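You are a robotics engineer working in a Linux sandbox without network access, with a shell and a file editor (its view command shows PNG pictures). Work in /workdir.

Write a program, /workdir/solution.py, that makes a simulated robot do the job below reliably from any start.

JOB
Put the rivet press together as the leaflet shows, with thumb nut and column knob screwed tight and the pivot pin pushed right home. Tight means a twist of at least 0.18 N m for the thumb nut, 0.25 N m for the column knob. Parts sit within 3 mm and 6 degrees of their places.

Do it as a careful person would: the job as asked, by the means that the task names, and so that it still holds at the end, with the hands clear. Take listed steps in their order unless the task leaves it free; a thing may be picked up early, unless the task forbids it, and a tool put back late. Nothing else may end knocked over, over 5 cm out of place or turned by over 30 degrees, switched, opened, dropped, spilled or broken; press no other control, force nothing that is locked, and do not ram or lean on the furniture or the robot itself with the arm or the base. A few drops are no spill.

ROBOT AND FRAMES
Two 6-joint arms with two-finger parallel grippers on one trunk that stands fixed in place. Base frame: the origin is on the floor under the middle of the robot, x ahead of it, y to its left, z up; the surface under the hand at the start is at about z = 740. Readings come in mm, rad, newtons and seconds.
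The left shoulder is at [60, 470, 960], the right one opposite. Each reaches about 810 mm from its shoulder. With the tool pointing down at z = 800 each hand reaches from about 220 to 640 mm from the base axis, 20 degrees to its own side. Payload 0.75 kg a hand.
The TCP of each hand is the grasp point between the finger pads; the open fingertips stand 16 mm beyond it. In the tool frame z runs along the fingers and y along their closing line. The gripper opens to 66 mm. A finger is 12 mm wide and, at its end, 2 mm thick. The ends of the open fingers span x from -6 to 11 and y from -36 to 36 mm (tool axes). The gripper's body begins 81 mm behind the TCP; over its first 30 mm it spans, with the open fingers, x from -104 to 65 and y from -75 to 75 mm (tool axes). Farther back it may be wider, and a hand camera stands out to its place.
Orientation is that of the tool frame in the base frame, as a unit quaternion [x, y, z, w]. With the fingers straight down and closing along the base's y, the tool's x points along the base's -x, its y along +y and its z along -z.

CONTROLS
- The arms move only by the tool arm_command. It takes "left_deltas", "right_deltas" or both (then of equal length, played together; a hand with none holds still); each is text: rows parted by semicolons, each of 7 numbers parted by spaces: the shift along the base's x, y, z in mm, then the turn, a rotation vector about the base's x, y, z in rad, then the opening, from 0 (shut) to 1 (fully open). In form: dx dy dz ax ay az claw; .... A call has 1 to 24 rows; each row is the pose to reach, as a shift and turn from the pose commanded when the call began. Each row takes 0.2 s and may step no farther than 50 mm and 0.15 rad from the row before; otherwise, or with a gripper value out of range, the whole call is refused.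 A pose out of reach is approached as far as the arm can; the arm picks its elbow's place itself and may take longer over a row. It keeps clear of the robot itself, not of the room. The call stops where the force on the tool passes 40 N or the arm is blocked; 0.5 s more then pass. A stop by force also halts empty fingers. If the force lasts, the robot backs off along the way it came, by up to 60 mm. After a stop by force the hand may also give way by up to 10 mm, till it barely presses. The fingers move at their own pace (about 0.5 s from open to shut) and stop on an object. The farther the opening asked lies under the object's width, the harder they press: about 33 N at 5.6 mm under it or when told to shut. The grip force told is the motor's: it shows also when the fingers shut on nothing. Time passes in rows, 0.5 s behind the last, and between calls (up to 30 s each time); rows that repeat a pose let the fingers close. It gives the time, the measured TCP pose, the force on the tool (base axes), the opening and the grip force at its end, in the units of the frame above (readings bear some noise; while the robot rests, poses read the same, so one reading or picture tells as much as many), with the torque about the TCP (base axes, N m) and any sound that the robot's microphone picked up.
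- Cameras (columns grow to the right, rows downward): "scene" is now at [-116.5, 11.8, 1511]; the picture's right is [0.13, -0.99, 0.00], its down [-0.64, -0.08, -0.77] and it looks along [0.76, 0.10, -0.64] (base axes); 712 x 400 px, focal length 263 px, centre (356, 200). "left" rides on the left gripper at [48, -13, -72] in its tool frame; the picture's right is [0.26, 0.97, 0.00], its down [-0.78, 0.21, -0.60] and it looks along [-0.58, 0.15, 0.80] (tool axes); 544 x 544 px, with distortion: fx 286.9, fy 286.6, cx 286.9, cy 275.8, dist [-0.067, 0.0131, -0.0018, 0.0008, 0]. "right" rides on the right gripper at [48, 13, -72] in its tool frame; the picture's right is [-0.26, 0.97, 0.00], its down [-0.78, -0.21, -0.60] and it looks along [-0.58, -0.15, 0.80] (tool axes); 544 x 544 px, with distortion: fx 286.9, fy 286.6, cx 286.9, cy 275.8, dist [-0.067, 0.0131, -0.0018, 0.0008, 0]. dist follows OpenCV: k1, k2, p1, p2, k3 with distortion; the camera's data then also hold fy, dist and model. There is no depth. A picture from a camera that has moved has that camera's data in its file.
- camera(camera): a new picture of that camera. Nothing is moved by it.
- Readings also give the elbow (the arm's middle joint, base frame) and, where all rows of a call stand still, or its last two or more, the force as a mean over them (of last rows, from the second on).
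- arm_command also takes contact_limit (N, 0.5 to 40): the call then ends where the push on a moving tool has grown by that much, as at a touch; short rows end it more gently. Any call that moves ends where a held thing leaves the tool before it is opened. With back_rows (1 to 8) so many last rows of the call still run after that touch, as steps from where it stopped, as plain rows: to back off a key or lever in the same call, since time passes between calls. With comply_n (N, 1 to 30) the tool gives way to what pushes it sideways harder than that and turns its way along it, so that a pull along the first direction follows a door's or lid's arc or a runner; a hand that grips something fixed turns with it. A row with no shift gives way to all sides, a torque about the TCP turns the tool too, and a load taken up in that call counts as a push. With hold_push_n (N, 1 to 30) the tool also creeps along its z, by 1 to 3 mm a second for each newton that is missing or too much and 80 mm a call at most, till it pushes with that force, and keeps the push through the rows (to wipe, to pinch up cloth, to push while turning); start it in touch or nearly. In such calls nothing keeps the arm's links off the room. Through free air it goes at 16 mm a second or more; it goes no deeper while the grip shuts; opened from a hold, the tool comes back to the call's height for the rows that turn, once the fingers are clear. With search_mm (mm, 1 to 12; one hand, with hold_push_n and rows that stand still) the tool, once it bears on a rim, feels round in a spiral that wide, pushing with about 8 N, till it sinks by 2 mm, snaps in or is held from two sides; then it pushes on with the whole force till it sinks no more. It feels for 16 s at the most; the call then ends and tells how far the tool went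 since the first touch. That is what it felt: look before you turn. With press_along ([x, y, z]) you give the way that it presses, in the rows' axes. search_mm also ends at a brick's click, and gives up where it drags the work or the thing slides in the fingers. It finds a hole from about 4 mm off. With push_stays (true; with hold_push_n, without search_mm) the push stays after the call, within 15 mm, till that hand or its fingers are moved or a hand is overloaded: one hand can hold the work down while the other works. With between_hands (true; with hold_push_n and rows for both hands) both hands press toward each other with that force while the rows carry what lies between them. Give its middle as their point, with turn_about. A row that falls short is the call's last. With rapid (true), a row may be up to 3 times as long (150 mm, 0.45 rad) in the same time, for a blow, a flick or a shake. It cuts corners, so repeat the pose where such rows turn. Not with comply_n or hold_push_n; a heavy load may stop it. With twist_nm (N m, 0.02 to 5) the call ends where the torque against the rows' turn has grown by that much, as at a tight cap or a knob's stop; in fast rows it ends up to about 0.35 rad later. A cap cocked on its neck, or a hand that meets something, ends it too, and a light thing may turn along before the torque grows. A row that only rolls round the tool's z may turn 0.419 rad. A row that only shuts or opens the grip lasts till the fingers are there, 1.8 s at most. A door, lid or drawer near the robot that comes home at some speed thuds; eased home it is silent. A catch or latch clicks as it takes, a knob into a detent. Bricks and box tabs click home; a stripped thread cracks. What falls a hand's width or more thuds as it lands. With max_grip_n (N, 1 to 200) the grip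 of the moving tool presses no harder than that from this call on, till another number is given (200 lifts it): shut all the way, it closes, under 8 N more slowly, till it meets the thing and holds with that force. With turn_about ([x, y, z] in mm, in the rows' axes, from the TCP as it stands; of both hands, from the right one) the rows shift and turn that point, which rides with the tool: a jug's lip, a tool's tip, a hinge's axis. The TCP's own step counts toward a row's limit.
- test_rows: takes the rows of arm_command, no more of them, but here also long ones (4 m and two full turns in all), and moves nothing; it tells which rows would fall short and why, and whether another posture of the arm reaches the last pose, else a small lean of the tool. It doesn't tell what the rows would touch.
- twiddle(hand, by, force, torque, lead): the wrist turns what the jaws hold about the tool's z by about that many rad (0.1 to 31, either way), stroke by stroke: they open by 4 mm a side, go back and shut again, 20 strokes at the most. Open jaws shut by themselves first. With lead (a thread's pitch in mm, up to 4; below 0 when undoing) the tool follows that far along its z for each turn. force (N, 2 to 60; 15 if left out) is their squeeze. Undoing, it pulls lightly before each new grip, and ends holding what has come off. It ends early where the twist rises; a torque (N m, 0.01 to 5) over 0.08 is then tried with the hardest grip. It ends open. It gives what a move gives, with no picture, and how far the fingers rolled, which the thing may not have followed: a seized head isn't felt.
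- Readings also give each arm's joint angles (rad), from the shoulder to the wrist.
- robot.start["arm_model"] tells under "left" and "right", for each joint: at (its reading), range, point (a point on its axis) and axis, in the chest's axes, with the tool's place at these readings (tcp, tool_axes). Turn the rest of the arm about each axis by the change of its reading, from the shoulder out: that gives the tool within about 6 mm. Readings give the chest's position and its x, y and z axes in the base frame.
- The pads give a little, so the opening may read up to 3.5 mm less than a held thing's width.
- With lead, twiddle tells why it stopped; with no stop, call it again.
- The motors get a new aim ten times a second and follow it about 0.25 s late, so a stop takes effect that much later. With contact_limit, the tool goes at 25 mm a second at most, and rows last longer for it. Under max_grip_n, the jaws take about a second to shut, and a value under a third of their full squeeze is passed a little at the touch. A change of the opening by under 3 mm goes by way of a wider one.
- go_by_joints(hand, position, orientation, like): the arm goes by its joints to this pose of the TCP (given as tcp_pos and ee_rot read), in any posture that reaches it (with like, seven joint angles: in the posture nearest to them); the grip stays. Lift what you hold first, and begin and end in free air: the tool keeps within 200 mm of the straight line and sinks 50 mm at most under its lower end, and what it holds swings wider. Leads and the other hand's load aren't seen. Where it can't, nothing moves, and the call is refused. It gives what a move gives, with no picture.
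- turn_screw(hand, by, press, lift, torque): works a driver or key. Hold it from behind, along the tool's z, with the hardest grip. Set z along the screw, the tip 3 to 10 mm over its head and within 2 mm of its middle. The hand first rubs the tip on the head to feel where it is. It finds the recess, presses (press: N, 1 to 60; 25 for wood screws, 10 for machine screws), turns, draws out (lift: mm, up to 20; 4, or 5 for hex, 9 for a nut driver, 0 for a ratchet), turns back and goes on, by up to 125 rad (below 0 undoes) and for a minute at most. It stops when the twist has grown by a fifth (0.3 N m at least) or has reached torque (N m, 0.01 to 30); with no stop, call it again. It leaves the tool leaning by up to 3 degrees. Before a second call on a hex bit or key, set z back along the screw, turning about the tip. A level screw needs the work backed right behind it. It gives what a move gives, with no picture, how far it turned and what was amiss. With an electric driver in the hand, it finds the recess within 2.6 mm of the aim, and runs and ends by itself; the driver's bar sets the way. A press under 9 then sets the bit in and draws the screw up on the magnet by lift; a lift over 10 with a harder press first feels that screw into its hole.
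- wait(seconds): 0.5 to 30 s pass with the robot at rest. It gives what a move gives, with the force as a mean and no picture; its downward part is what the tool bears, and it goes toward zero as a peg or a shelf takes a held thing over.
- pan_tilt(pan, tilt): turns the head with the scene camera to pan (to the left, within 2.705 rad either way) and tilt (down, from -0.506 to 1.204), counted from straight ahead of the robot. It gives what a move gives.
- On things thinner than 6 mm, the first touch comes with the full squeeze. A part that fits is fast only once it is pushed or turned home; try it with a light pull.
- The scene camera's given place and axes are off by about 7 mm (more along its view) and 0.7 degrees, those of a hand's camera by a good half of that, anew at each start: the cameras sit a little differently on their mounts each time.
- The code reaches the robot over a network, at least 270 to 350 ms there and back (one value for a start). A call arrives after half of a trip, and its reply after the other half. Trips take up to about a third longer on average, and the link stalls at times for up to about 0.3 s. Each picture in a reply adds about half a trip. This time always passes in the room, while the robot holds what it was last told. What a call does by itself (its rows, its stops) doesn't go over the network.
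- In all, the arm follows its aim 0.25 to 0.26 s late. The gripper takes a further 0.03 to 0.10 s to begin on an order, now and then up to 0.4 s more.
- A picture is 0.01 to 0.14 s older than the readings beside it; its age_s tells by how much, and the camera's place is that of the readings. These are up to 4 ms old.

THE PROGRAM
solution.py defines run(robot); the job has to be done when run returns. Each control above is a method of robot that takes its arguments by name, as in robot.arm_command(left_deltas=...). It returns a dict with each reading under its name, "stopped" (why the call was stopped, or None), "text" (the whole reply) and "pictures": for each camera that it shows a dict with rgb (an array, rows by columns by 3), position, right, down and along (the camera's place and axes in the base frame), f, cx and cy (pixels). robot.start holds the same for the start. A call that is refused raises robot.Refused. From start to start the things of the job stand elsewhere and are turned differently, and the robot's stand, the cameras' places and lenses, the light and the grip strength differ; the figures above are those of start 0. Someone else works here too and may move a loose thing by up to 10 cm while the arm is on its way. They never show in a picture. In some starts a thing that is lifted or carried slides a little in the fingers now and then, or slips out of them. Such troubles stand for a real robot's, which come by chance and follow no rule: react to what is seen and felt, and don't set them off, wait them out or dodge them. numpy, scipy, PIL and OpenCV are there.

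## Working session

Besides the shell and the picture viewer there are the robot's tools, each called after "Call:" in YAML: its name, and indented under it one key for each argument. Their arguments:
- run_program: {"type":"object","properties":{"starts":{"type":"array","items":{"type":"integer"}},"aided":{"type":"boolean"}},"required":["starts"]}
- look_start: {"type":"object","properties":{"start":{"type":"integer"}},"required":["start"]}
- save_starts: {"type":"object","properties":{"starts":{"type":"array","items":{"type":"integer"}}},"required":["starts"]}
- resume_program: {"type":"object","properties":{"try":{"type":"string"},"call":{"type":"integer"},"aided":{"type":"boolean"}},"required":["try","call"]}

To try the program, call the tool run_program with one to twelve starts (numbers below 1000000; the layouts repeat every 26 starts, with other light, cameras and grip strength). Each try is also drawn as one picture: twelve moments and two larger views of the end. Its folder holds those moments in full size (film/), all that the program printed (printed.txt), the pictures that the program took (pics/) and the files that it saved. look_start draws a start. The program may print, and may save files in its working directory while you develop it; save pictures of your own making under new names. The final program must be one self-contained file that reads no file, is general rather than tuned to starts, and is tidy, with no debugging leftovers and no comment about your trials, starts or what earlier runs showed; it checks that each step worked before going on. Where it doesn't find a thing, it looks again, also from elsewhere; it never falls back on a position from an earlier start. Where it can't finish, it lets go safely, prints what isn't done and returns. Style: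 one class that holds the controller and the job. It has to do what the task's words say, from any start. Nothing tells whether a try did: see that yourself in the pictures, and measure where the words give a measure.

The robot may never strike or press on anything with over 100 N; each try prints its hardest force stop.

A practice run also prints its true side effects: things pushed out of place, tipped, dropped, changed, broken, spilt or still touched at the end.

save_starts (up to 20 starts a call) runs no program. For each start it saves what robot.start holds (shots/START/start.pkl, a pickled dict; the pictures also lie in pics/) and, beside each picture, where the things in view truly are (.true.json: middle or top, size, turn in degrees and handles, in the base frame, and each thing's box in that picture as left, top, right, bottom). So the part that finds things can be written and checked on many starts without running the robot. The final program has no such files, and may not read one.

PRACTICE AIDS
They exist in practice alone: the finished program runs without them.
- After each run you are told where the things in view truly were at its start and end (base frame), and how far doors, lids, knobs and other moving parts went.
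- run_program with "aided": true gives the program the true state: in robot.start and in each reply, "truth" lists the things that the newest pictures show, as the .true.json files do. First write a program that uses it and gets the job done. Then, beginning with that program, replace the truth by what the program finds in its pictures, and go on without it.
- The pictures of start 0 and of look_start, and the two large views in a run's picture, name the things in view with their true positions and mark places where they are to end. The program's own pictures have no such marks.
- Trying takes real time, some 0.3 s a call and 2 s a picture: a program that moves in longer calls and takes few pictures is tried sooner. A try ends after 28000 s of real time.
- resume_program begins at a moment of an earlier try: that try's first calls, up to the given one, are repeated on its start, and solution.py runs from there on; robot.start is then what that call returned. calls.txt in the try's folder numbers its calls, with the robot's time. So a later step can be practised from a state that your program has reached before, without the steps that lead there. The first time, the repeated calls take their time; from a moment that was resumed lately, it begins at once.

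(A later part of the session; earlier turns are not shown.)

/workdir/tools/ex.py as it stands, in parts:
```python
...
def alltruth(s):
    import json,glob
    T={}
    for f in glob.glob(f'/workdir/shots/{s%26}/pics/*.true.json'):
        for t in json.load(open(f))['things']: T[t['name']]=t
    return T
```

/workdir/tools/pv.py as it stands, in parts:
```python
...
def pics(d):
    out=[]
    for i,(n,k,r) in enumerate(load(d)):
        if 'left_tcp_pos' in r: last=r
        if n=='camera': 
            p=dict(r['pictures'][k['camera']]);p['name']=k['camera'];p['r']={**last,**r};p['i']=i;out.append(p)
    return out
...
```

```bash
cd /workdir; cat tools/kin.py tools/ex.py tools/dims0.py tools/fingerfit.py
```

```text
import numpy as np
from scipy.spatial.transform import Rotation as Rot
def Rx(a): c,s=np.cos(a),np.sin(a); return np.array([[1,0,0],[0,c,-s],[0,s,c]])
def Ry(a): c,s=np.cos(a),np.sin(a); return np.array([[c,0,s],[0,1,0],[-s,0,c]])
def Rz(a): c,s=np.cos(a),np.sin(a); return np.array([[c,-s,0],[s,c,0],[0,0,1]])
SIDE={'left':1,'right':-1}
FL=np.array([[0,0,1],[0,1,0],[-1,0,0.]])  # tool axes in last link
LO=np.array([-3.054,-1.815,0.035,-3.054,-1.833,-3.054]);HI=np.array([3.054,1.222,3.107,3.054,2.199,3.054])
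def q6(q): return np.array([q[0],q[1],q[3],q[4],q[5],q[6]])
def fk(h,q,frames=False):
    s=SIDE[h];S=np.array([60,470*s,960.])
    R1=Rz(-s*q[0]);R2=R1@Ry(q[1]);E=S+R2@[60,0,300]
    R3=R2@Ry(q[2]-np.pi/2);W=E+R3@[300,0,0]
    R4=R3@Rx(-s*q[3]);R5=R4@Ry(q[4]);R6=R5@Rx(-s*q[5])
    P=W+R6@[199.7,0,0]
    if frames: return P,R6@FL,np.array([S,S,E,W,W,W]),np.array([[0,0,-s],R1[:,1],R1[:,1],-s*R3[:,0],R4[:,1],-s*R5[:,0]])
    return P,R6@FL
def ik(h,p,R):
    s=SIDE[h];S=np.array([60,470*s,960.]);W=np.array(p)-199.7*R[:,2]-S
    a=np.arctan2(W[1],W[0]);r=np.hypot(W[0],W[1]);d=np.linalg.norm(W);L=np.hypot(60,300);o=np.arctan2(60,300)
    if d>604: return None
    bend=np.arccos((d*d-L*L-300**2)/(2*L*300))
    up=np.arctan2(r,W[2])-np.arctan2(300*np.sin(bend),L+300*np.cos(bend))
    q2=up-o;q3=bend+o
    M=(Rz(a)@Ry(q2+q3-np.pi/2)).T@R@FL.T
    q5=np.arccos(np.clip(M[0,0],-1,1));q4=np.arctan2(M[1,0],-M[2,0]);q66=np.arctan2(M[0,1],M[0,2])
    return np.array([-s*a,q2,q3,-s*q4,q5,-s*q66])
import numpy as np,pickle
from scipy.spatial.transform import Rotation as Rot
from kin import *
np.set_printoptions(precision=2,suppress=True,linewidth=200)
DOWN=np.diag([-1.,1,-1])
def rot(x,y,z): return Rot.from_rotvec(np.radians([x,y,z])).as_matrix()
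class Rec:
    def __init__(s,robot):
        s.robot=robot;s.start=robot.start;s.Refused=robot.Refused;s.f=open('log.pkl','wb');s.put('start',{},robot.start)
    def put(s,n,k,r): pickle.dump((n,k,r),s.f);s.f.flush()
    def __getattr__(s,n):
        def f(**k):
            r=getattr(s.robot,n)(**k);s.put(n,k,r);return r
        return f
def load(d):
    out=[];f=open(d+'/log.pkl','rb')
    while True:
        try: out.append(pickle.load(f))
        except EOFError: return out
def ok(h,p,R,m=0.03):
    q=ik(h,p,R)
    return q is not None and q[2]>0.33 and np.all(q>LO+m) and np.all(q<HI-m)
CAMA={'left':np.array([-.58,.15,.80]),'right':np.array([-.58,-.15,.80])};CAMP={'left':np.array([48,-13,-72.]),'right':np.array([48,13,-72.])}
def lookpose(h,target,dist,az,el,roll=0):
    """camera looks at target from dist, heading az, depression el"""
    d=rot(0,0,az)@rot(0,el,0)@[1,0,0]
    a=CAMA[h]/np.linalg.norm(CAMA[h])
    R0=rot(0,0,az)@rot(0,el-54,0)@rot(0,0,-14.5*SIDE[h])@DOWN
    R=Rot.from_rotvec(d*np.radians(roll)).as_matrix()@R0
    return np.array(target)-dist*(R@a)-R@CAMP[h],R
class Ex:
    def __init__(s,robot):
        s.r=Rec(robot); s.last=robot.start
        s.cmd={h:s.meas(h) for h in('left','right')}
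        s.claw={'left':1,'right':1}
    def meas(s,h): return np.array(s.last[h+'_tcp_pos'],float),Rot.from_quat(s.last[h+'_ee_rot']).as_matrix()
    def cam(s,h): s.last={**s.last,**s.r.camera(camera=h)};return s.last['pictures'][h]
    def move(s,h,p=None,R=None,claw=None,step=40,astep=0.13,hold=0,**kw):
        p0,R0=s.cmd[h]
        p=p0 if p is None else np.array(p,float); R=R0 if R is None else R
        if not ok(h,p,R): print('unreachable',h,p);return None
        if claw is not None: s.claw[h]=claw
        w=Rot.from_matrix(R@R0.T).as_rotvec()
        n=int(max(1,np.ceil(np.linalg.norm(p-p0)/step),np.ceil(np.linalg.norm(w)/astep)))
        k=0
        while k<n:
            m=min(24-hold,n-k)
            rows=[list((p-p0)*i/n)+list(w*i/n)+[s.claw[h]] for i in list(range(1,m+1))+[m]*hold]
            s.last=s.r.arm_command(**{h+'_deltas':';'.join(' '.join('%.4f'%x for x in r) for r in rows)},**kw)
            k+=m
            if s.last['stopped']: print('STOP',s.last['stopped']);s.cmd[h]=s.meas(h);return s.last
        s.cmd[h]=(p,R)
        if 'short' in s.last['text']: print('SHORT',[l for l in s.last['text'].split('\n') if 'short' in l]);s.cmd[h]=s.meas(h)
        return s.last
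    def look(s,h,target,dist,az,el,roll=0):
        p,R=lookpose(h,target,dist,az,el,roll)
        if s.move(h,p,R) is None: return None
        return s.cam(h)
def grid(a,b,step=15):
    return np.stack(np.meshgrid(*[np.linspace(x,y,max(2,int((y-x)/step)+2)) for x,y in zip(a,b)]),-1).reshape(-1,3)
GP=np.vstack([grid([-104,-75,-111],[65,75,-81]),grid([-6,-38,-20],[11,38,16],8),grid([-20,-55,-81],[25,55,-20]),grid([-40,-40,-230],[40,40,-111]),grid([35,-35,-85],[70,35,-60])])
def clear(p,R,things,m=12):
    X=GP@R.T+p
    if X[:,2].min()<740+m: return False
    if np.any((X[:,0]<230)&(X[:,2]<860)): return False
    for t in things:
        if 'size' not in t: continue
        L=(X-t['centre'])@rot(0,0,t['yaw']);sz=np.array(t['size'][:2])/2
        if t['tilt']>30: sz=np.full(2,max(t['size'])/2)
        if np.any((abs(L[:,0])<sz[0]+m)&(abs(L[:,1])<sz[1]+m)&(X[:,2]<t['foot_top_z'][1]+m)): return False
    return True
def pathok(h,a,b,things):
    w=Rot.from_matrix(b[1]@a[1].T).as_rotvec();qp=None
    for t in np.linspace(0,1,25):
        p=a[0]+(b[0]-a[0])*t;R=Rot.from_rotvec(w*t).as_matrix()@a[1]
        if not ok(h,p,R) or not clear(p,R,things): return False
        q=ik(h,p,R)
        if qp is not None and abs(q-qp).max()>0.5: return False
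        qp=q
    return True
def home(h,z=1000):
    return np.array([400,330*SIDE[h],z*1.]),rot(0,0,-22*SIDE[h])@DOWN
def goto(e,h,b,things):
    a=e.cmd[h]
    up=lambda x,d:(x[0]+[0,0,d],x[1])
    back=lambda x,d:(x[0]-d*x[1][:,2],x[1])
    for way in ([b],[up(a,60),up(b,60),b],[back(a,80),back(b,80),b],[up(a,60),home(h),up(b,60),b],[back(a,80),home(h),back(b,80),b],[home(h),b]):
        if all(pathok(h,x,y,things) for x,y in zip([a]+way,way)):
            for x in way: e.move(h,*x)
            return True
    return False
def alltruth(s):
    import json,glob
    T={}
    for f in glob.glob(f'/workdir/shots/{s%26}/pics/*.true.json'):
        for t in json.load(open(f))['things']: T[t['name']]=t
    return T
from a_geom import *
SH={
'press foot':shape(5,box((-60,60),(-90,90),(0,22),'teal',2),box((-11,11),(44,66),(22,116),'steel',1),post(0,55,(116,130),7.5,'steel',1),
   post(0,-50,(22,40),32,'teal',.5),post(0,-50,(22,40),12),post(-42,-5,(22,35),6,'steel',1),post(42,-5,(22,40),5.6,'steel',1)),
'brass die':shape(2,post(0,0,(0,14),11.6,'brass',.5),post(0,0,(14,28),22,'brass',1)),
'edge guide':shape(3,box((-53,53),(-8,14),(0,8),'orange'),box((-22,22),(-14,-8),(0,32),'orange',.5),post(-42,3,(0,8),7),post(42,3,(0,8),7)),
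'column spacer':shape(3,box((-18,18),(-18,18),(0,64),'steel'),box((-11.4,11.4),(-11.4,11.4),(0,64))),
'press head':shape(4,box((-18,18),(-73.3,72.7),(0,31.7),'teal'),box((-11.4,11.4),(41.2,64),(0,31.7)),box((-16,-7.7),(-31.7,0.7),(31.7,87),'teal'),box((7.7,16),(-31.7,0.7),(31.7,87),'teal'),
   box((-7.7,7.7),(-31.7,0.7),(31.7,63),'teal'),post(0,-52.6,(31.7,34.7),30.7,'teal'),post(0,-52.6,(31.7,34.7),24.7),post(0,-52.6,(0,31.7),14.6),rod((-16,-15.6,75.2),(16,-15.6,75.2),8.8)),
'return spring':shape(2,post(0,0,(0.5,26),21,'steel',1),post(0,0,(0.5,26),17)),
'press ram':shape(2.5,post(0,0,(0,9),10.6,'brass'),post(0,0,(9,78),13.8,'steel',.5),post(0,0,(78,90),24.8,'black',1)),
'press lever':shape(3,box((-6.8,6.8),(14,82),(8.5,24.5),'black'),rod((0,14,20),(0,-26,39),9,'steel'),rod((0,-26,39),(0,-78,66),17.8,'red'),rod((-6.8,71.5,15),(6.8,71.5,15),8.8)),
'pivot pin':shape(2,post(0,0,(0,38),7.6,'steel',1),post(0,0,(38,54),17,'brass')),
'thumb nut':shape(2,post(0,0,(0,24),14,'steel'),post(0,0,(24,36),26.5,'steel')),
'column knob':shape(2.5,post(0,0,(0,14),29.6,'black'),post(0,0,(14,30),37.3,'black')),
'die board':shape(8,box((-125,125),(-100,100),(0,9),'board',1)),
'ram board':shape(8,box((-125,125),(-100,100),(0,9),'board',1)),
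}
import sys;sys.path[:0]=['/workdir/tools','/workdir/src']
from ba import *
from b_see import *
import b_see
U,_,W=np.linalg.svd(np.array([[.2557,-.776,-.5768],[.9668,.2052,.1528],[0,-.5966,.8025]]));ML=pose((48.2,-12.75,-71.9),U@W)
MR=np.diag([1,-1,1,1.])@ML@np.diag([-1,1,1,1.]);M={'left':ML,'right':MR}
def fingerfit(views,h,lines,T=None,spreads=(12,8,5,3,2,1,1,.7)):
    T=M[h] if T is None else T
    t=np.linspace(.06,.94,30)[:,None]
    for sp in spreads:
      for it in range(2):
        A=np.diag([1/2.5**2]*3+[1/.005**2]*3);b=A@difference(M[h],T);R=[]
        for v,gap in views:
            v.T=T
            for li,(a,c) in enumerate(lines):
                tt=t if li else t[::4]
                for side,X in zip((1,-1),on_fingers(a+(c-a)*tt,gap)):
                    px,z,n,g=trace(v,X,np.tile(unit(X[-1]-X[0]),(len(X),1)));k=in_sight(v,px,z)
                    if not k.any(): continue
                    r,w=edge_offsets(v,px[k],n[k],sp);J=-np.c_[g[k],cross(X[k]-T[:3,3],g[k])];w=w/sp**2*.3
                    A+=J.T@(J*w[:,None]);b+=J.T@(w*r);R.append((li,tt[k,0],g[k]*[1,side,1],r,w*sp**2/.3,J))
        T=nudged(T,np.linalg.solve(A,b))
    return T,R
if __name__=='__main__':
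  G=[]
  for s in range(26):
    d=pickle.load(open(f'shots/{s}/start.pkl','rb'))
    for h in SIDE: G.append((h,[(develop(d['pictures'][h]),d[h+'_finger_gap'])]))
  P=pics('runs/008_start20')
  G+=[(h,[(develop(p),p['r'][h+'_finger_gap']) for p in P[k:k+4]]) for h,k in(('left',0),('right',5))]
  lines=FINGER_LINES.copy();Ts=[None]*len(G)
  for it in range(5):
    A=np.eye(24)/9;b=np.zeros(24);D=[];Q=[]
    for i,(h,vs) in enumerate(G):
        Ts[i],R=fingerfit(vs,h,lines,Ts[i],(12,8,5,3,2,1,1) if it<2 else (2,1));D.append(difference(Ts[i],M[h]))
        JJ=[];rr=[];ww=[]
        for li,t,g,r,w,J in R:
            L=np.zeros((len(t),24));L[:,6*li:6*li+3]=g*(1-t[:,None]);L[:,6*li+3:6*li+6]=g*t[:,None];JJ.append(np.c_[J,L]);rr.append(r);ww.append(w)
        J=np.vstack(JJ);r=np.concatenate(rr);w=np.concatenate(ww);Q.append(w.mean())
        if Q[-1]<.45 and it>0: continue
        H=J.T@(J*w[:,None]);g=J.T@(w*r);Pm=np.diag([1/2.5**2]*3+[1/.005**2]*3);H[:6,:6]+=Pm;g[:6]-=Pm@D[-1]
        S=H[6:,:6]@np.linalg.inv(H[:6,:6]);A+=H[6:,6:]-S@H[:6,6:];b+=g[6:]-S@g[:6]
    lines=lines+np.linalg.solve(A,b).reshape(4,2,3);D=np.array(D)*[1,1,1,57.3,57.3,57.3]
    print(it,np.sort(Q)[[0,1,2,5,25]],D.mean(0),D.std(0))
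  print(lines.round(2).tolist());print(D[:52:2][:8]);print(D[40],D[52],D[41],D[53])
```

```bash
cd /workdir; cat tools/pv.py tools/sheet.py tools/ba.py tools/ba2.py tools/loc.py tools/dimfit.py; cat solution.py; ls v pics
```

```text
import sys;sys.path.insert(0,'/workdir/tools')
from ex import *
from sheet import *
def pics(d):
    out=[]
    for i,(n,k,r) in enumerate(load(d)):
        if 'left_tcp_pos' in r: last=r
        if n=='camera': 
            p=dict(r['pictures'][k['camera']]);p['name']=k['camera'];p['r']={**last,**r};p['i']=i;out.append(p)
    return out
def show(ps,out,cols,half=140,scale=2,labels=None,cy=275):
    ims=[p['rgb'][max(0,cy-half):cy+half,max(0,287-half):287+half,::-1][::-1,::-1] for p in ps]
    sheet(ims,out,cols,scale,labels=labels or [p['i'] for p in ps])
import sys,cv2,numpy as np
def sheet(files,out,cols,scale=1,crop=None,rot=False,labels=None):
    ims=[]
    for i,f in enumerate(files):
        im=cv2.imread(f) if isinstance(f,str) else f.copy()
        if crop: im=im[crop[1]:crop[3],crop[0]:crop[2]]
        if rot: im=im[::-1,::-1]
        im=cv2.resize(im,None,fx=scale,fy=scale,interpolation=cv2.INTER_CUBIC if scale>=1 else cv2.INTER_AREA)
        cv2.putText(im,str(labels[i]) if labels else (f[-28:] if isinstance(f,str) else str(i)),(3,14),0,0.45,(0,255,255),1)
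        ims.append(im)
    h=max(i.shape[0] for i in ims);w=max(i.shape[1] for i in ims)
    rows=(len(ims)+cols-1)//cols
    S=np.zeros((rows*h,cols*w,3),np.uint8)
    for i,im in enumerate(ims): S[i//cols*h:i//cols*h+im.shape[0],i%cols*w:i%cols*w+im.shape[1]]=im
    cv2.imwrite(out,S)
import sys;sys.path[:0]=['/workdir/tools','/workdir/src']
from pv import *
from a_geom import *
from scipy.optimize import least_squares
def mkview(p):
    K=np.array([[p['f'],0,p['cx']],[0,p.get('fy',p['f']),p['cy']],[0,0,1.]])
    rgb=p['rgb']
    if 'dist' in p:
        m=cv2.initUndistortRectifyMap(K,np.array(p['dist']),None,K,rgb.shape[1::-1],cv2.CV_32FC1);rgb=cv2.remap(rgb,*m,cv2.INTER_CUBIC)
    U,_,V=np.linalg.svd(np.stack([p['right'],p['down'],p['along']],1))
    T=pose(p['position'],U@V)
    return Record(K=K,rgb=rgb,im=cv2.GaussianBlur(rgb.astype(np.float32),(0,0),0.7),T=T,T0=T.copy(),p=p,name=p.get('name'))
def proj(v,X,T=None):
    c=apply(inverse(v.T if T is None else T),X);return c[:,:2]/np.maximum(c[:,2:],1)*v.K[[0,1],[0,1]]+v.K[:2,2],c[:,2]
def projd(v,X,T):
    p=v.p;c=apply(inverse(T),X);c[:,2]=np.maximum(c[:,2],1)
    return cv2.projectPoints(c,np.zeros(3),np.zeros(3),v.K,np.array(p.get('dist',np.zeros(5)),float))[0][:,0]
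def truepose(t,body):
    R=turn(EZ*t['yaw']*DEG)
    if t['tilt']>0: return None
    return pose(np.array([*t['centre'][:2],t['foot_top_z'][0]]),R)
def draw(v,things,scale=2,crop=None,col=(0,255,0)):
    im=cv2.resize(v.rgb[:,:,::-1],None,fx=scale,fy=scale,interpolation=cv2.INTER_CUBIC)
    for body,T in things:
        P=outline(body,apply(inverse(T),v.T[:3,3]))[0];uv,z=proj(v,apply(T,P))
        for u in ((uv[z>10]+.5)*scale-.5).round().astype(int):
            if 0<=u[0]<im.shape[1]-1 and 0<=u[1]<im.shape[0]-1: im[u[1]:u[1]+1+(scale>2),u[0]:u[0]+1+(scale>2)]=col
    if crop is not None: im=im[int(max(0,crop[1])*scale):int(crop[3]*scale),int(max(0,crop[0])*scale):int(crop[2]*scale)]
    return im[::-1,::-1].copy()
def boxfit(v,things,truth):
    tt=[t for t in truth if t['name'] in things and 'box' in t and min(t['box'])>3 and max(t['box'])<540]
    def res(x):
        T=nudged(v.T0,x*[1,1,1,.01,.01,.01]);r=[x[:3]/8,x[3:]/8]
        for t in tt:
            b,P=things[t['name']];uv=projd(v,apply(P,b.point[::3]),T);r.append((np.r_[uv.min(0),uv.max(0)]-t['box'])/1.5)
        return np.concatenate(r)
    s=least_squares(res,np.zeros(6),loss='soft_l1');v.T=nudged(v.T0,s.x*[1,1,1,.01,.01,.01])
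    return len(tt),s.x,np.median(abs(s.fun[6:]))*1.5 if tt else 0
import sys;sys.path[:0]=['/workdir/tools','/workdir/src']
from ba import *
from b_see import *
from fingerfit import fingerfit,M
import scipy.linalg as sl
def prep(run,S):
    T=alltruth(S);P=pics(run);V=[];mount={}
    for p in P:
        for t in p['r'].get('truth',[]): T[t['name']]=t
    st=load(run)[0][2]
    for h in SIDE: mount[h]=fingerfit([(develop(st['pictures'][h]),st[h+'_finger_gap'])],h,FINGER_LINES)[0]
    for p in P:
        h=p['name']
        if h=='scene': continue
        v=develop(p);v.h=h;v.p=p;v.read=v.told@inverse(M[h]);v.mount=mount[h];v.T=v.read@mount[h];v.T0=v.T.copy();mask_fingers(v,v.read,p['r'][h+'_finger_gap']);V.append(v)
    return T,V
def coarse(v,things,reach=50):
    """image-plane search over shift and roll"""
    v.T=v.T0.copy();best=(-1,)
    E=[(T,visible_edges(v,b,T)) for b,T in things.values()]
    X=np.vstack([apply(T,e.points) for T,e in E]);D=np.vstack([e.tangents@T[:3,:3].T for T,e in E]);w=np.concatenate([np.where(e.rim,1,.4) for T,e in E])
    k=np.random.default_rng(0).permutation(len(X))[:500];X,D,w=X[k],D[k],w[k]
    def score(T0,rs,ps,blur):
        mp=edge_maps(v,blur);out=[]
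        for roll in rs:
            v.T=T0@pose(axes=turn(EZ*roll));px,z,n,g=trace(v,X,D);bn=direction_bins(n)
            loc=apply(inverse(v.T),X);A=np.array([[a,b,0] for a in ps for b in ps]);Rs=Rotation.from_rotvec(A).as_matrix()
            c=np.einsum('nj,kji->kni',loc,Rs);uv=np.clip(np.rint(c[...,:2]/c[...,2:]*v.f+v.centre),0,543).astype(int)
            s=(mp[bn,uv[...,1],uv[...,0]]*w).sum(1)/w.sum();i=s.argmax();out.append((s[i],v.T@pose(axes=Rs[i])))
        return max(out,key=lambda x:x[0])
    s,T=score(v.T0,np.radians(np.arange(-8,9,2)),np.radians(np.arange(-9,9.1,1)),5)
    v.T=T;return s
def adjust(V,things,spreads,free=None,dims=None,vprior=(15,.1),tprior=None):
    names=list(things);nv=len(V);dims=dims or {}
    off={};n=6*nv
    for nm in names: off[nm]=n;n+=6
    doff={}
    for nm in dims: doff[nm]=n;n+=6*len(things[nm][0].pieces)
    for sp in spreads:
        A=np.zeros((n,n));b=np.zeros(n)
        for i,v in enumerate(V):
            v.q=[];sl_=slice(6*i,6*i+6)
            Pm=np.diag([1/vprior[0]**2]*3+[1/vprior[1]**2]*3);A[sl_,sl_]+=Pm;b[sl_]+=Pm@difference(v.T0,v.T)
            for nm in names:
                body,T=things[nm];px,z=project(v,apply(T,body.middle))
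                if z<20 or z>600 or np.abs(px-272).max()>272+body.radius*287/z: continue
                e=visible_edges(v,body,T,[things[o] for o in names if o!=nm])
                if len(e.points)<5: continue
                X=apply(T,e.points);px,z,nn,g=trace(v,X,e.tangents@T[:3,:3].T);r,w=edge_offsets(v,px,nn,sp);v.q.append(w[e.rim])
                w=w*np.minimum(1,body.step*287/z/3)/sp**2*.3
                J=np.c_[-g,-cross(X-v.T[:3,3],g),g,cross(X-T[:3,3],g)];idx=np.r_[6*i:6*i+6,off[nm]:off[nm]+6]
                if nm in dims:
                    L=np.zeros((len(X),6*len(body.pieces)));gl=g@T[:3,:3]
                    for k,p in enumerate(body.pieces):
                        m=e.owner==k;u=apply(inverse(p.T),e.points[m])/p.half;gp=gl[m]@p.T[:3,:3]
                        L[m,6*k:6*k+3]=gl[m];h=gp*u
                        if p.round: h=np.c_[h[:,0]+h[:,1],0*h[:,0],h[:,2]]
                        L[m,6*k+3:6*k+6]=h
                    J=np.c_[J,L];idx=np.r_[idx,doff[nm]:doff[nm]+L.shape[1]]
                A[np.ix_(idx,idx)]+=J.T@(J*w[:,None]);b[idx]+=J.T@(w*r)
            v.q=np.concatenate(v.q).mean() if v.q else 0
        for nm in names:
            s_=slice(off[nm],off[nm]+6);T0,sig=tprior[nm];Pm=np.diag(1/np.array(sig)**2);A[s_,s_]+=Pm;b[s_]+=Pm@difference(T0,things[nm][1])
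        for nm in dims:
            k=6*len(things[nm][0].pieces);A[doff[nm]:doff[nm]+k,doff[nm]:doff[nm]+k]+=np.eye(k)/dims[nm][0]**2;b[doff[nm]:doff[nm]+k]-=dims[nm][1].ravel()/dims[nm][0]**2
        x=np.linalg.solve(A,b)
        for i,v in enumerate(V): v.T=nudged(v.T,x[6*i:6*i+6])
        for nm in names: things[nm]=(things[nm][0],nudged(things[nm][1],x[off[nm]:off[nm]+6]))
    C=np.linalg.inv(A)
    for i,v in enumerate(V): v.cov=C[6*i:6*i+6,6*i:6*i+6]
    return {nm:(x[doff[nm]:doff[nm]+6*len(things[nm][0].pieces)].reshape(-1,6),np.sqrt(np.diag(C))[doff[nm]:doff[nm]+6*len(things[nm][0].pieces)].reshape(-1,6)) for nm in dims}
def draw2(v,things,scale=2,crop=None,col=(0,255,0)):
    im=cv2.resize(v.rgb[:,:,::-1],None,fx=scale,fy=scale,interpolation=cv2.INTER_CUBIC);things=list(things)
    for k,(body,T) in enumerate(things):
        e=visible_edges(v,body,T,things[:k]+things[k+1:]);uv,z=project(v,apply(T,e.points))
        for u in ((uv+.5)*scale-.5).round().astype(int): im[u[1]:u[1]+1+(scale>1.9),u[0]:u[0]+1+(scale>1.9)]=col
    if crop is not None: im=im[int(max(0,crop[1])*scale):int(crop[3]*scale),int(max(0,crop[0])*scale):int(crop[2]*scale)]
    return im[::-1,::-1].copy()
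def cropat(v,X,half):
    u=np.clip(project(v,np.array(X,float))[0],half,544-half);return (u[0]-half,u[1]-half,u[0]+half,u[1]+half)
import sys,time,copy;sys.path[:0]=['/workdir/tools','/workdir/src']
from ba2 import *
from dims0 import SH
def lying(t,L,spin=0):
    a=t['yaw']*DEG
    return None
def scene(T):
    things={n:(SH[n],truepose(t,SH[n])) for n,t in T.items() if n in SH and t['tilt']==0}
    tp={n:(t[1].copy(),[.3,.3,.1,.001,.001,.005]) for n,t in things.items()}
    return things,tp
def locate(V,things,tp):
    done=[]
    for v in V:
        best=None;T0=v.T0.copy()
        prev=[u for u in done if u.q>.45 and u.h==v.h]
        cands=[]
        if prev:
            u=min(prev,key=lambda u:norm(difference(u.read,v.read)*[1,1,1,100,100,100]))
            cands.append(nudged(v.read,difference(u.T@inverse(u.mount),u.read))@v.mount)
        for c in cands+[T0]:
            v.T0=c;coarse(v,things);adjust([v],dict(things),(8,6,4,3,2,1.5,1),tprior=tp,vprior=(8,.05))
            if best is None or v.q>best[0]: best=(v.q,v.T)
            if v.q>.5: break
        v.q,v.T=best;v.T0=T0;v.maps={};done.append(v)
if __name__=='__main__':
  for run,S in(('007_start20',20),('007_start10',10),('007_start8',8),('008_start20',20)):
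    T,V=prep('runs/'+run,S);things,tp=scene(T)
    if run[:3]=='008': V=V[14:]
    locate(V,things,tp);print(run,np.array([v.q for v in V]))
    pickle.dump({v.p['i']:v.T for v in V if v.q>.3},open(f'runs/{run}/cams.pkl','wb'))
from loc import *
def bounds(p):
    if p.round:
        a,b=p.T[:3,3]-p.T[:3,2]*p.half[2],p.T[:3,3]+p.T[:3,2]*p.half[2];return np.r_[a,b,2*p.half[0]]
    return np.c_[p.T[:3,3]-p.half,p.T[:3,3]+p.half].ravel()
def getrun(run,S):
    T,V=prep('runs/'+run,S);things,tp=scene(T);C=pickle.load(open(f'runs/{run}/cams.pkl','rb'));V=[v for v in V if v.p['i'] in C]
    for v in V: v.T=C[v.p['i']]
    if 'pivot pin' in T:
        t=T['pivot pin'];B=things['ram board'][1] if 'ram board' in things else None
        Tp=pose(t['centre'],B[:3,:3]@turn(EY*np.pi/2))@pose((0,0,-27));things['pivot pin']=(SH['pivot pin'],Tp);tp['pivot pin']=(Tp.copy(),[.5,.5,.5,.01,.01,.01])
    return V,things,tp
if __name__=='__main__':
  run,S=sys.argv[1],int(sys.argv[2]);V,things,tp=getrun(run,S);names=[n for n in things if any(k in n for k in sys.argv[3].split(','))]
  adjust(V,things,(2,1.5),tprior=tp)
  for n in names: things[n]=(copy.deepcopy(things[n][0]),things[n][1])
  acc={n:np.zeros((len(things[n][0].pieces),6)) for n in names}
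  for sp in [float(x) for x in sys.argv[4].split(',')]:
    D=adjust(V,things,(sp,),tprior=tp,dims={n:(.7,acc[n]) for n in names})
    for n in names:
        b=things[n][0];acc[n]+=D[n][0]
        for k,p in enumerate(b.pieces):
            d=D[n][0][k];m=b.owner==k;u=apply(inverse(p.T),b.point[m])/p.half
            p.T[:3,3]+=d[:3];p.half=np.maximum(p.half+(d[[3,3,5]] if p.round else d[3:]),.5);b.point[m]=apply(p.T,u*p.half)
  np.set_printoptions(precision=1)
  for n in names:
    print(n,difference(things[n][1],tp[n][0])*[1,1,1,57,57,57])
    for k,p in enumerate(things[n][0].pieces): print('   ',p.paint,bounds(p))
  if len(sys.argv)>5:
    ims=[]
    for n in names:
        b,T=things[n];c=apply(T,b.middle);vs=sorted([v for v in V if np.abs(project(v,c)[0]-280).max()<70],key=lambda v:norm(v.T[:3,3]-c))[:int(sys.argv[5])]
        for v in vs:
            h=int(b.radius*287/norm(v.T[:3,3]-c)*.95);ims.append(cv2.resize(draw2(v,[(SH[n],T)],400/h/2,cropat(v,c,h)),(400,400)))
    sheet(ims,'v/a.png',5)
import sys,os
sys.path.insert(0,'/workdir/tools')
from ex import *
def run(robot):
    e=Ex(robot);out=open('out.txt','w')
    e.move('right',*home('right'));e.move('left',*home('left'))
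    for h in SIDE:
        e.move(h,[400,470*SIDE[h],1050],rot(0,-55,0)@DOWN)
        for c in (1,.75,.5,.25,0):
            e.move(h,claw=c,hold=3);e.cam(h)
        e.move(h,claw=1)
    # the right camera looks at the left gripper
    e.move('left',[350,100,1000],DOWN)
    e.look('right',[350,100,1050],270,75,20)
    e.move('left',R=rot(0,0,-105)@DOWN);e.cam('right')
    e.move('left',R=rot(0,0,-15)@DOWN);e.cam('right')
    e.move('left',R=rot(0,0,75)@DOWN);e.cam('right')
    e.move('left',claw=0.3,hold=3);e.cam('right')
    e.move('right',*home('right'))
    R=rot(0,0,-40)@DOWN;p=np.array([340,190,900.])
    e.move('left',p+[0,0,60],R,claw=1)
    e.move('left',p,R)
    for ax in np.eye(3):
        for k in list(range(0,13,2))+list(range(10,-13,-2))+list(range(-10,1,2)):
            r=e.move('left',p+ax*k,R);m,Rm=e.meas('left')
            print(ax*k,m-p,Rot.from_matrix(Rm@R.T).as_rotvec()*57.3,r['left_joint angles'],r['left_ft_force'],file=out)
            if k in (12,-12,0): e.cam('left')
    for a in (-60,-40,-20,0,-20,-40,-60,-80,-100,-60):
        e.move('left',p,rot(0,0,a)@DOWN);e.cam('left')
pics:

v:
a.png
b.png
errs.pkl
```

View /workdir/start0/pics/000_scene.png

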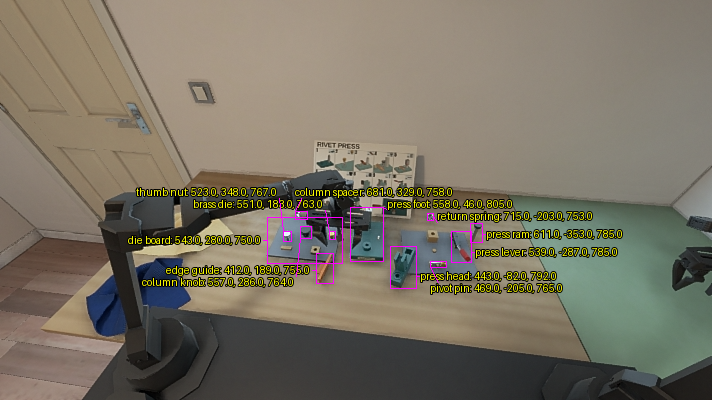

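```bash
cd /workdir; cat > tools/lay.py <<'E'
import sys;sys.path[:0]=['/workdir/tools','/workdir/src']
from ex import *
N=['press foot','brass die','edge guide','thumb nut','column spacer','press head','column knob','return spring','press ram','press lever','pivot pin']
for s in range(26):
    T=alltruth(s)
    print(s,' '.join('%s%d,%d,%d%s'%(n.split()[1][:2],*np.round(T[n]['centre'][:2]),T[n]['yaw'],'/%d'%T[n]['tilt'] if T[n]['tilt'] and n!='pivot pin' else '') if n in T else '?' for n in N))
T=alltruth(8);print(T['press foot'],T['pivot pin'],list(T))
E
python3 tools/lay.py; python3 - <<'E'
import sys;sys.path[:0]=['/workdir/tools','/workdir/src']
from pv import *
P=pics('runs/007_start20');print(len(P))
import glob
E
```

```text
0 fo558,46,-87 di551,183,-145 gu412,189,169/90 nu523,348,-97 sp681,329,10/90 he443,-82,-112/11 kn557,286,172 sp715,-203,-27 ra611,-353,-24 le539,-287,-87 pi469,-205,165
1 fo569,80,155 di450,354,-60 gu384,425,5/5 nu517,307,77 sp394,213,-93 he363,-103,-179/90 kn678,343,95/90 sp356,140,-16 ra633,-380,-123 le543,-245,-90 pi478,-159,158
2 fo473,-70,-70 di493,76,78 gu413,253,37/8 nu508,159,-170 sp564,135,79 he545,-235,-90 kn664,123,120 sp676,-240,166 ra433,-187,3 le543,-395,-90 pi478,-309,160
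3 fo569,11,-85 di397,121,65 gu402,335,47 nu507,132,176 sp700,259,-13 he604,-200,-95 kn673,134,-137/75 sp482,-113,-16 ra422,-62,74 le543,-357,-87 pi473,-275,165
4 fo502,128,125 di560,354,125 gu475,360,-90 nu635,362,168 sp626,500,-113 he677,141,5 kn667,273,-85 sp648,-41,-8 ra397,-34,82 le593,-195,-90 pi528,-109,156
5 fo443,-4,-4 di684,323,-135 gu525,367,-106/8 nu616,6,104 sp554,262,-126 he551,-165,-93 kn625,90,23/21 sp610,-313,9 ra400,-171,-167 le549,-360,-89 pi482,-275,163
6 fo598,55,-88 di440,40,-23 gu474,483,89/6 nu546,316,-130 sp671,230,109/16 he550,-55,100 kn588,208,14 sp582,-344,170 ra535,-364,-163 le543,-245,-90 pi478,-159,162
7 fo578,-91,-98 di400,-53,-69 gu556,191,91 nu613,19,-74 sp619,266,8 he579,-206,-94 kn642,134,79 sp629,-304,161 ra404,-145,-46 le537,-395,-90 pi472,-309,163
8 fo580,-76,-94 di458,339,145 gu443,228,-141/13 nu510,26,134 sp597,359,63/90 he453,-169,-90 kn590,27,89 sp445,-121,59 ra492,-249,130 le535,-404,-93 pi474,-314,156
9 fo425,-41,86 di528,136,-122 gu419,222,-55/9 nu560,231,-15 sp566,411,104 he371,-302,-151 kn614,128,127 sp612,-58,75 ra672,-319,137 le543,-345,-90 pi478,-259,156
10 fo392,72,-117 di408,409,76 gu383,278,-150 nu512,250,138 sp467,459,-45 he607,81,-12 kn569,365,52 sp543,-99,127 ra496,-362,-4 le543,-245,-90 pi478,-159,156
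11 fo583,70,-4 di387,441,-68 gu534,330,-140 nu607,234,170 sp429,151,98 he354,-34,11 kn671,309,40 sp342,-141,171 ra622,-98,127 le543,-245,-90 pi478,-159,158
12 fo557,-23,-92 di601,90,-20 gu380,162,5 nu512,109,-139 sp401,4,142 he563,-159,104 kn575,241,81 sp371,-184,-33 ra419,-81,148 le536,-351,-91 pi472,-264,162
13 fo426,-37,-77 di541,138,-162 gu559,342,12 nu524,77,33 sp385,141,172/90 he584,-183,-70 kn630,216,103 sp395,-265,-178 ra699,-351,169 le543,-345,-90 pi478,-259,161
14 fo475,62,-80 di527,461,4 gu508,353,-37/7 nu599,315,-115 sp626,110,-46 he324,-111,29 kn637,195,17 sp554,-51,-105 ra483,-334,-78 le543,-295,-90 pi478,-209,154
15 fo566,66,-115 di549,514,-158 gu593,208,158 nu545,389,-163 sp476,316,100 he520,-89,-99 kn675,363,170 sp698,-222,-91 ra552,-344,-83 le543,-245,-90 pi478,-159,159
16 fo503,45,-88 di344,105,-37 gu379,226,35 nu583,170,-59 sp500,261,-78 he534,-90,-97 kn647,154,48 sp439,151,-6 ra549,-147,5 le512,-249,-97 pi459,-155,153
17 fo580,40,-91 di427,65,-14 gu534,230,83/22 nu561,137,107 sp700,402,9/90 he609,-122,-74 kn624,296,48 sp410,0,-63 ra336,-214,-44 le546,-299,-88 pi477,-216,165
18 fo554,-2,-98 di524,346,176 gu499,261,107/15 nu560,145,-91 sp454,114,22 he626,-452,106 kn594,277,-27 sp528,-106,-60 ra661,-122,148 le543,-345,-90 pi478,-259,156
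19 fo540,-10,-74 di547,144,1 gu394,347,-141 nu553,283,18 sp627,296,-59 he506,-165,71 kn663,177,-98/74 sp513,-290,175 ra381,-247,46 le543,-345,-90 pi478,-259,160
20 fo403,186,-8 di636,491,-97 gu548,238,-80 nu561,359,45 sp385,537,-144/90 he324,-19,-19 kn663,222,82 sp579,141,-9 ra650,143,76 le543,-145,-90 pi478,-59,156
21 fo577,-9,-85 di428,394,-180 gu502,370,-132/9 nu531,110,82 sp409,102,-89 he416,-118,-84 kn617,233,143 sp377,-262,-141 ra407,14,-80 le535,-354,-95 pi478,-262,151
22 fo541,86,-83 di377,12,179 gu447,363,-87 nu565,344,25 sp326,252,104 he521,9,82/61 kn660,252,7 sp538,-289,-157 ra555,-164,45 le524,-244,-99 pi474,-149,148
23 fo571,-13,-96 di463,99,-26 gu641,177,-88 nu546,140,43 sp325,256,119 he757,-341,-180 kn559,231,-31 sp500,-395,-174 ra435,21,4 le535,-338,-79 pi454,-266,167
24 fo467,185,74 di433,545,137 gu394,346,40 nu524,248,-91/180 sp639,442,176 he545,15,-90 kn615,348,-127 sp395,-96,-144 ra612,108,-109 le543,-145,-90 pi478,-59,160
25 fo579,-31,-166 di401,-115,-146 gu452,266,-151/14 nu546,183,-91 sp348,19,-116 he545,-185,-90 kn581,111,-71 sp438,60,13 ra634,-294,-1 le543,-345,-90 pi478,-259,160
{'name': 'press foot', 'centre': [580.0, -76.0, 805.0], 'size': [120.0, 180.0, 130.0], 'yaw': -94.0, 'tilt': 0, 'foot_top_z': [740.0, 870.0], 'box': [127, 242, 192, 354]} {'name': 'pivot pin', 'centre': [474.0, -314.0, 765.0], 'size': [18.0, 18.0, 54.0], 'yaw': 156.0, 'tilt': 90, 'foot_top_z': [756.0, 774.0]} ['press foot', 'brass die', 'edge guide', 'column spacer', 'press head', 'return spring', 'press ram', 'press lever', 'pivot pin', 'thumb nut', 'column knob', 'ram board', 'die board']
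29
```

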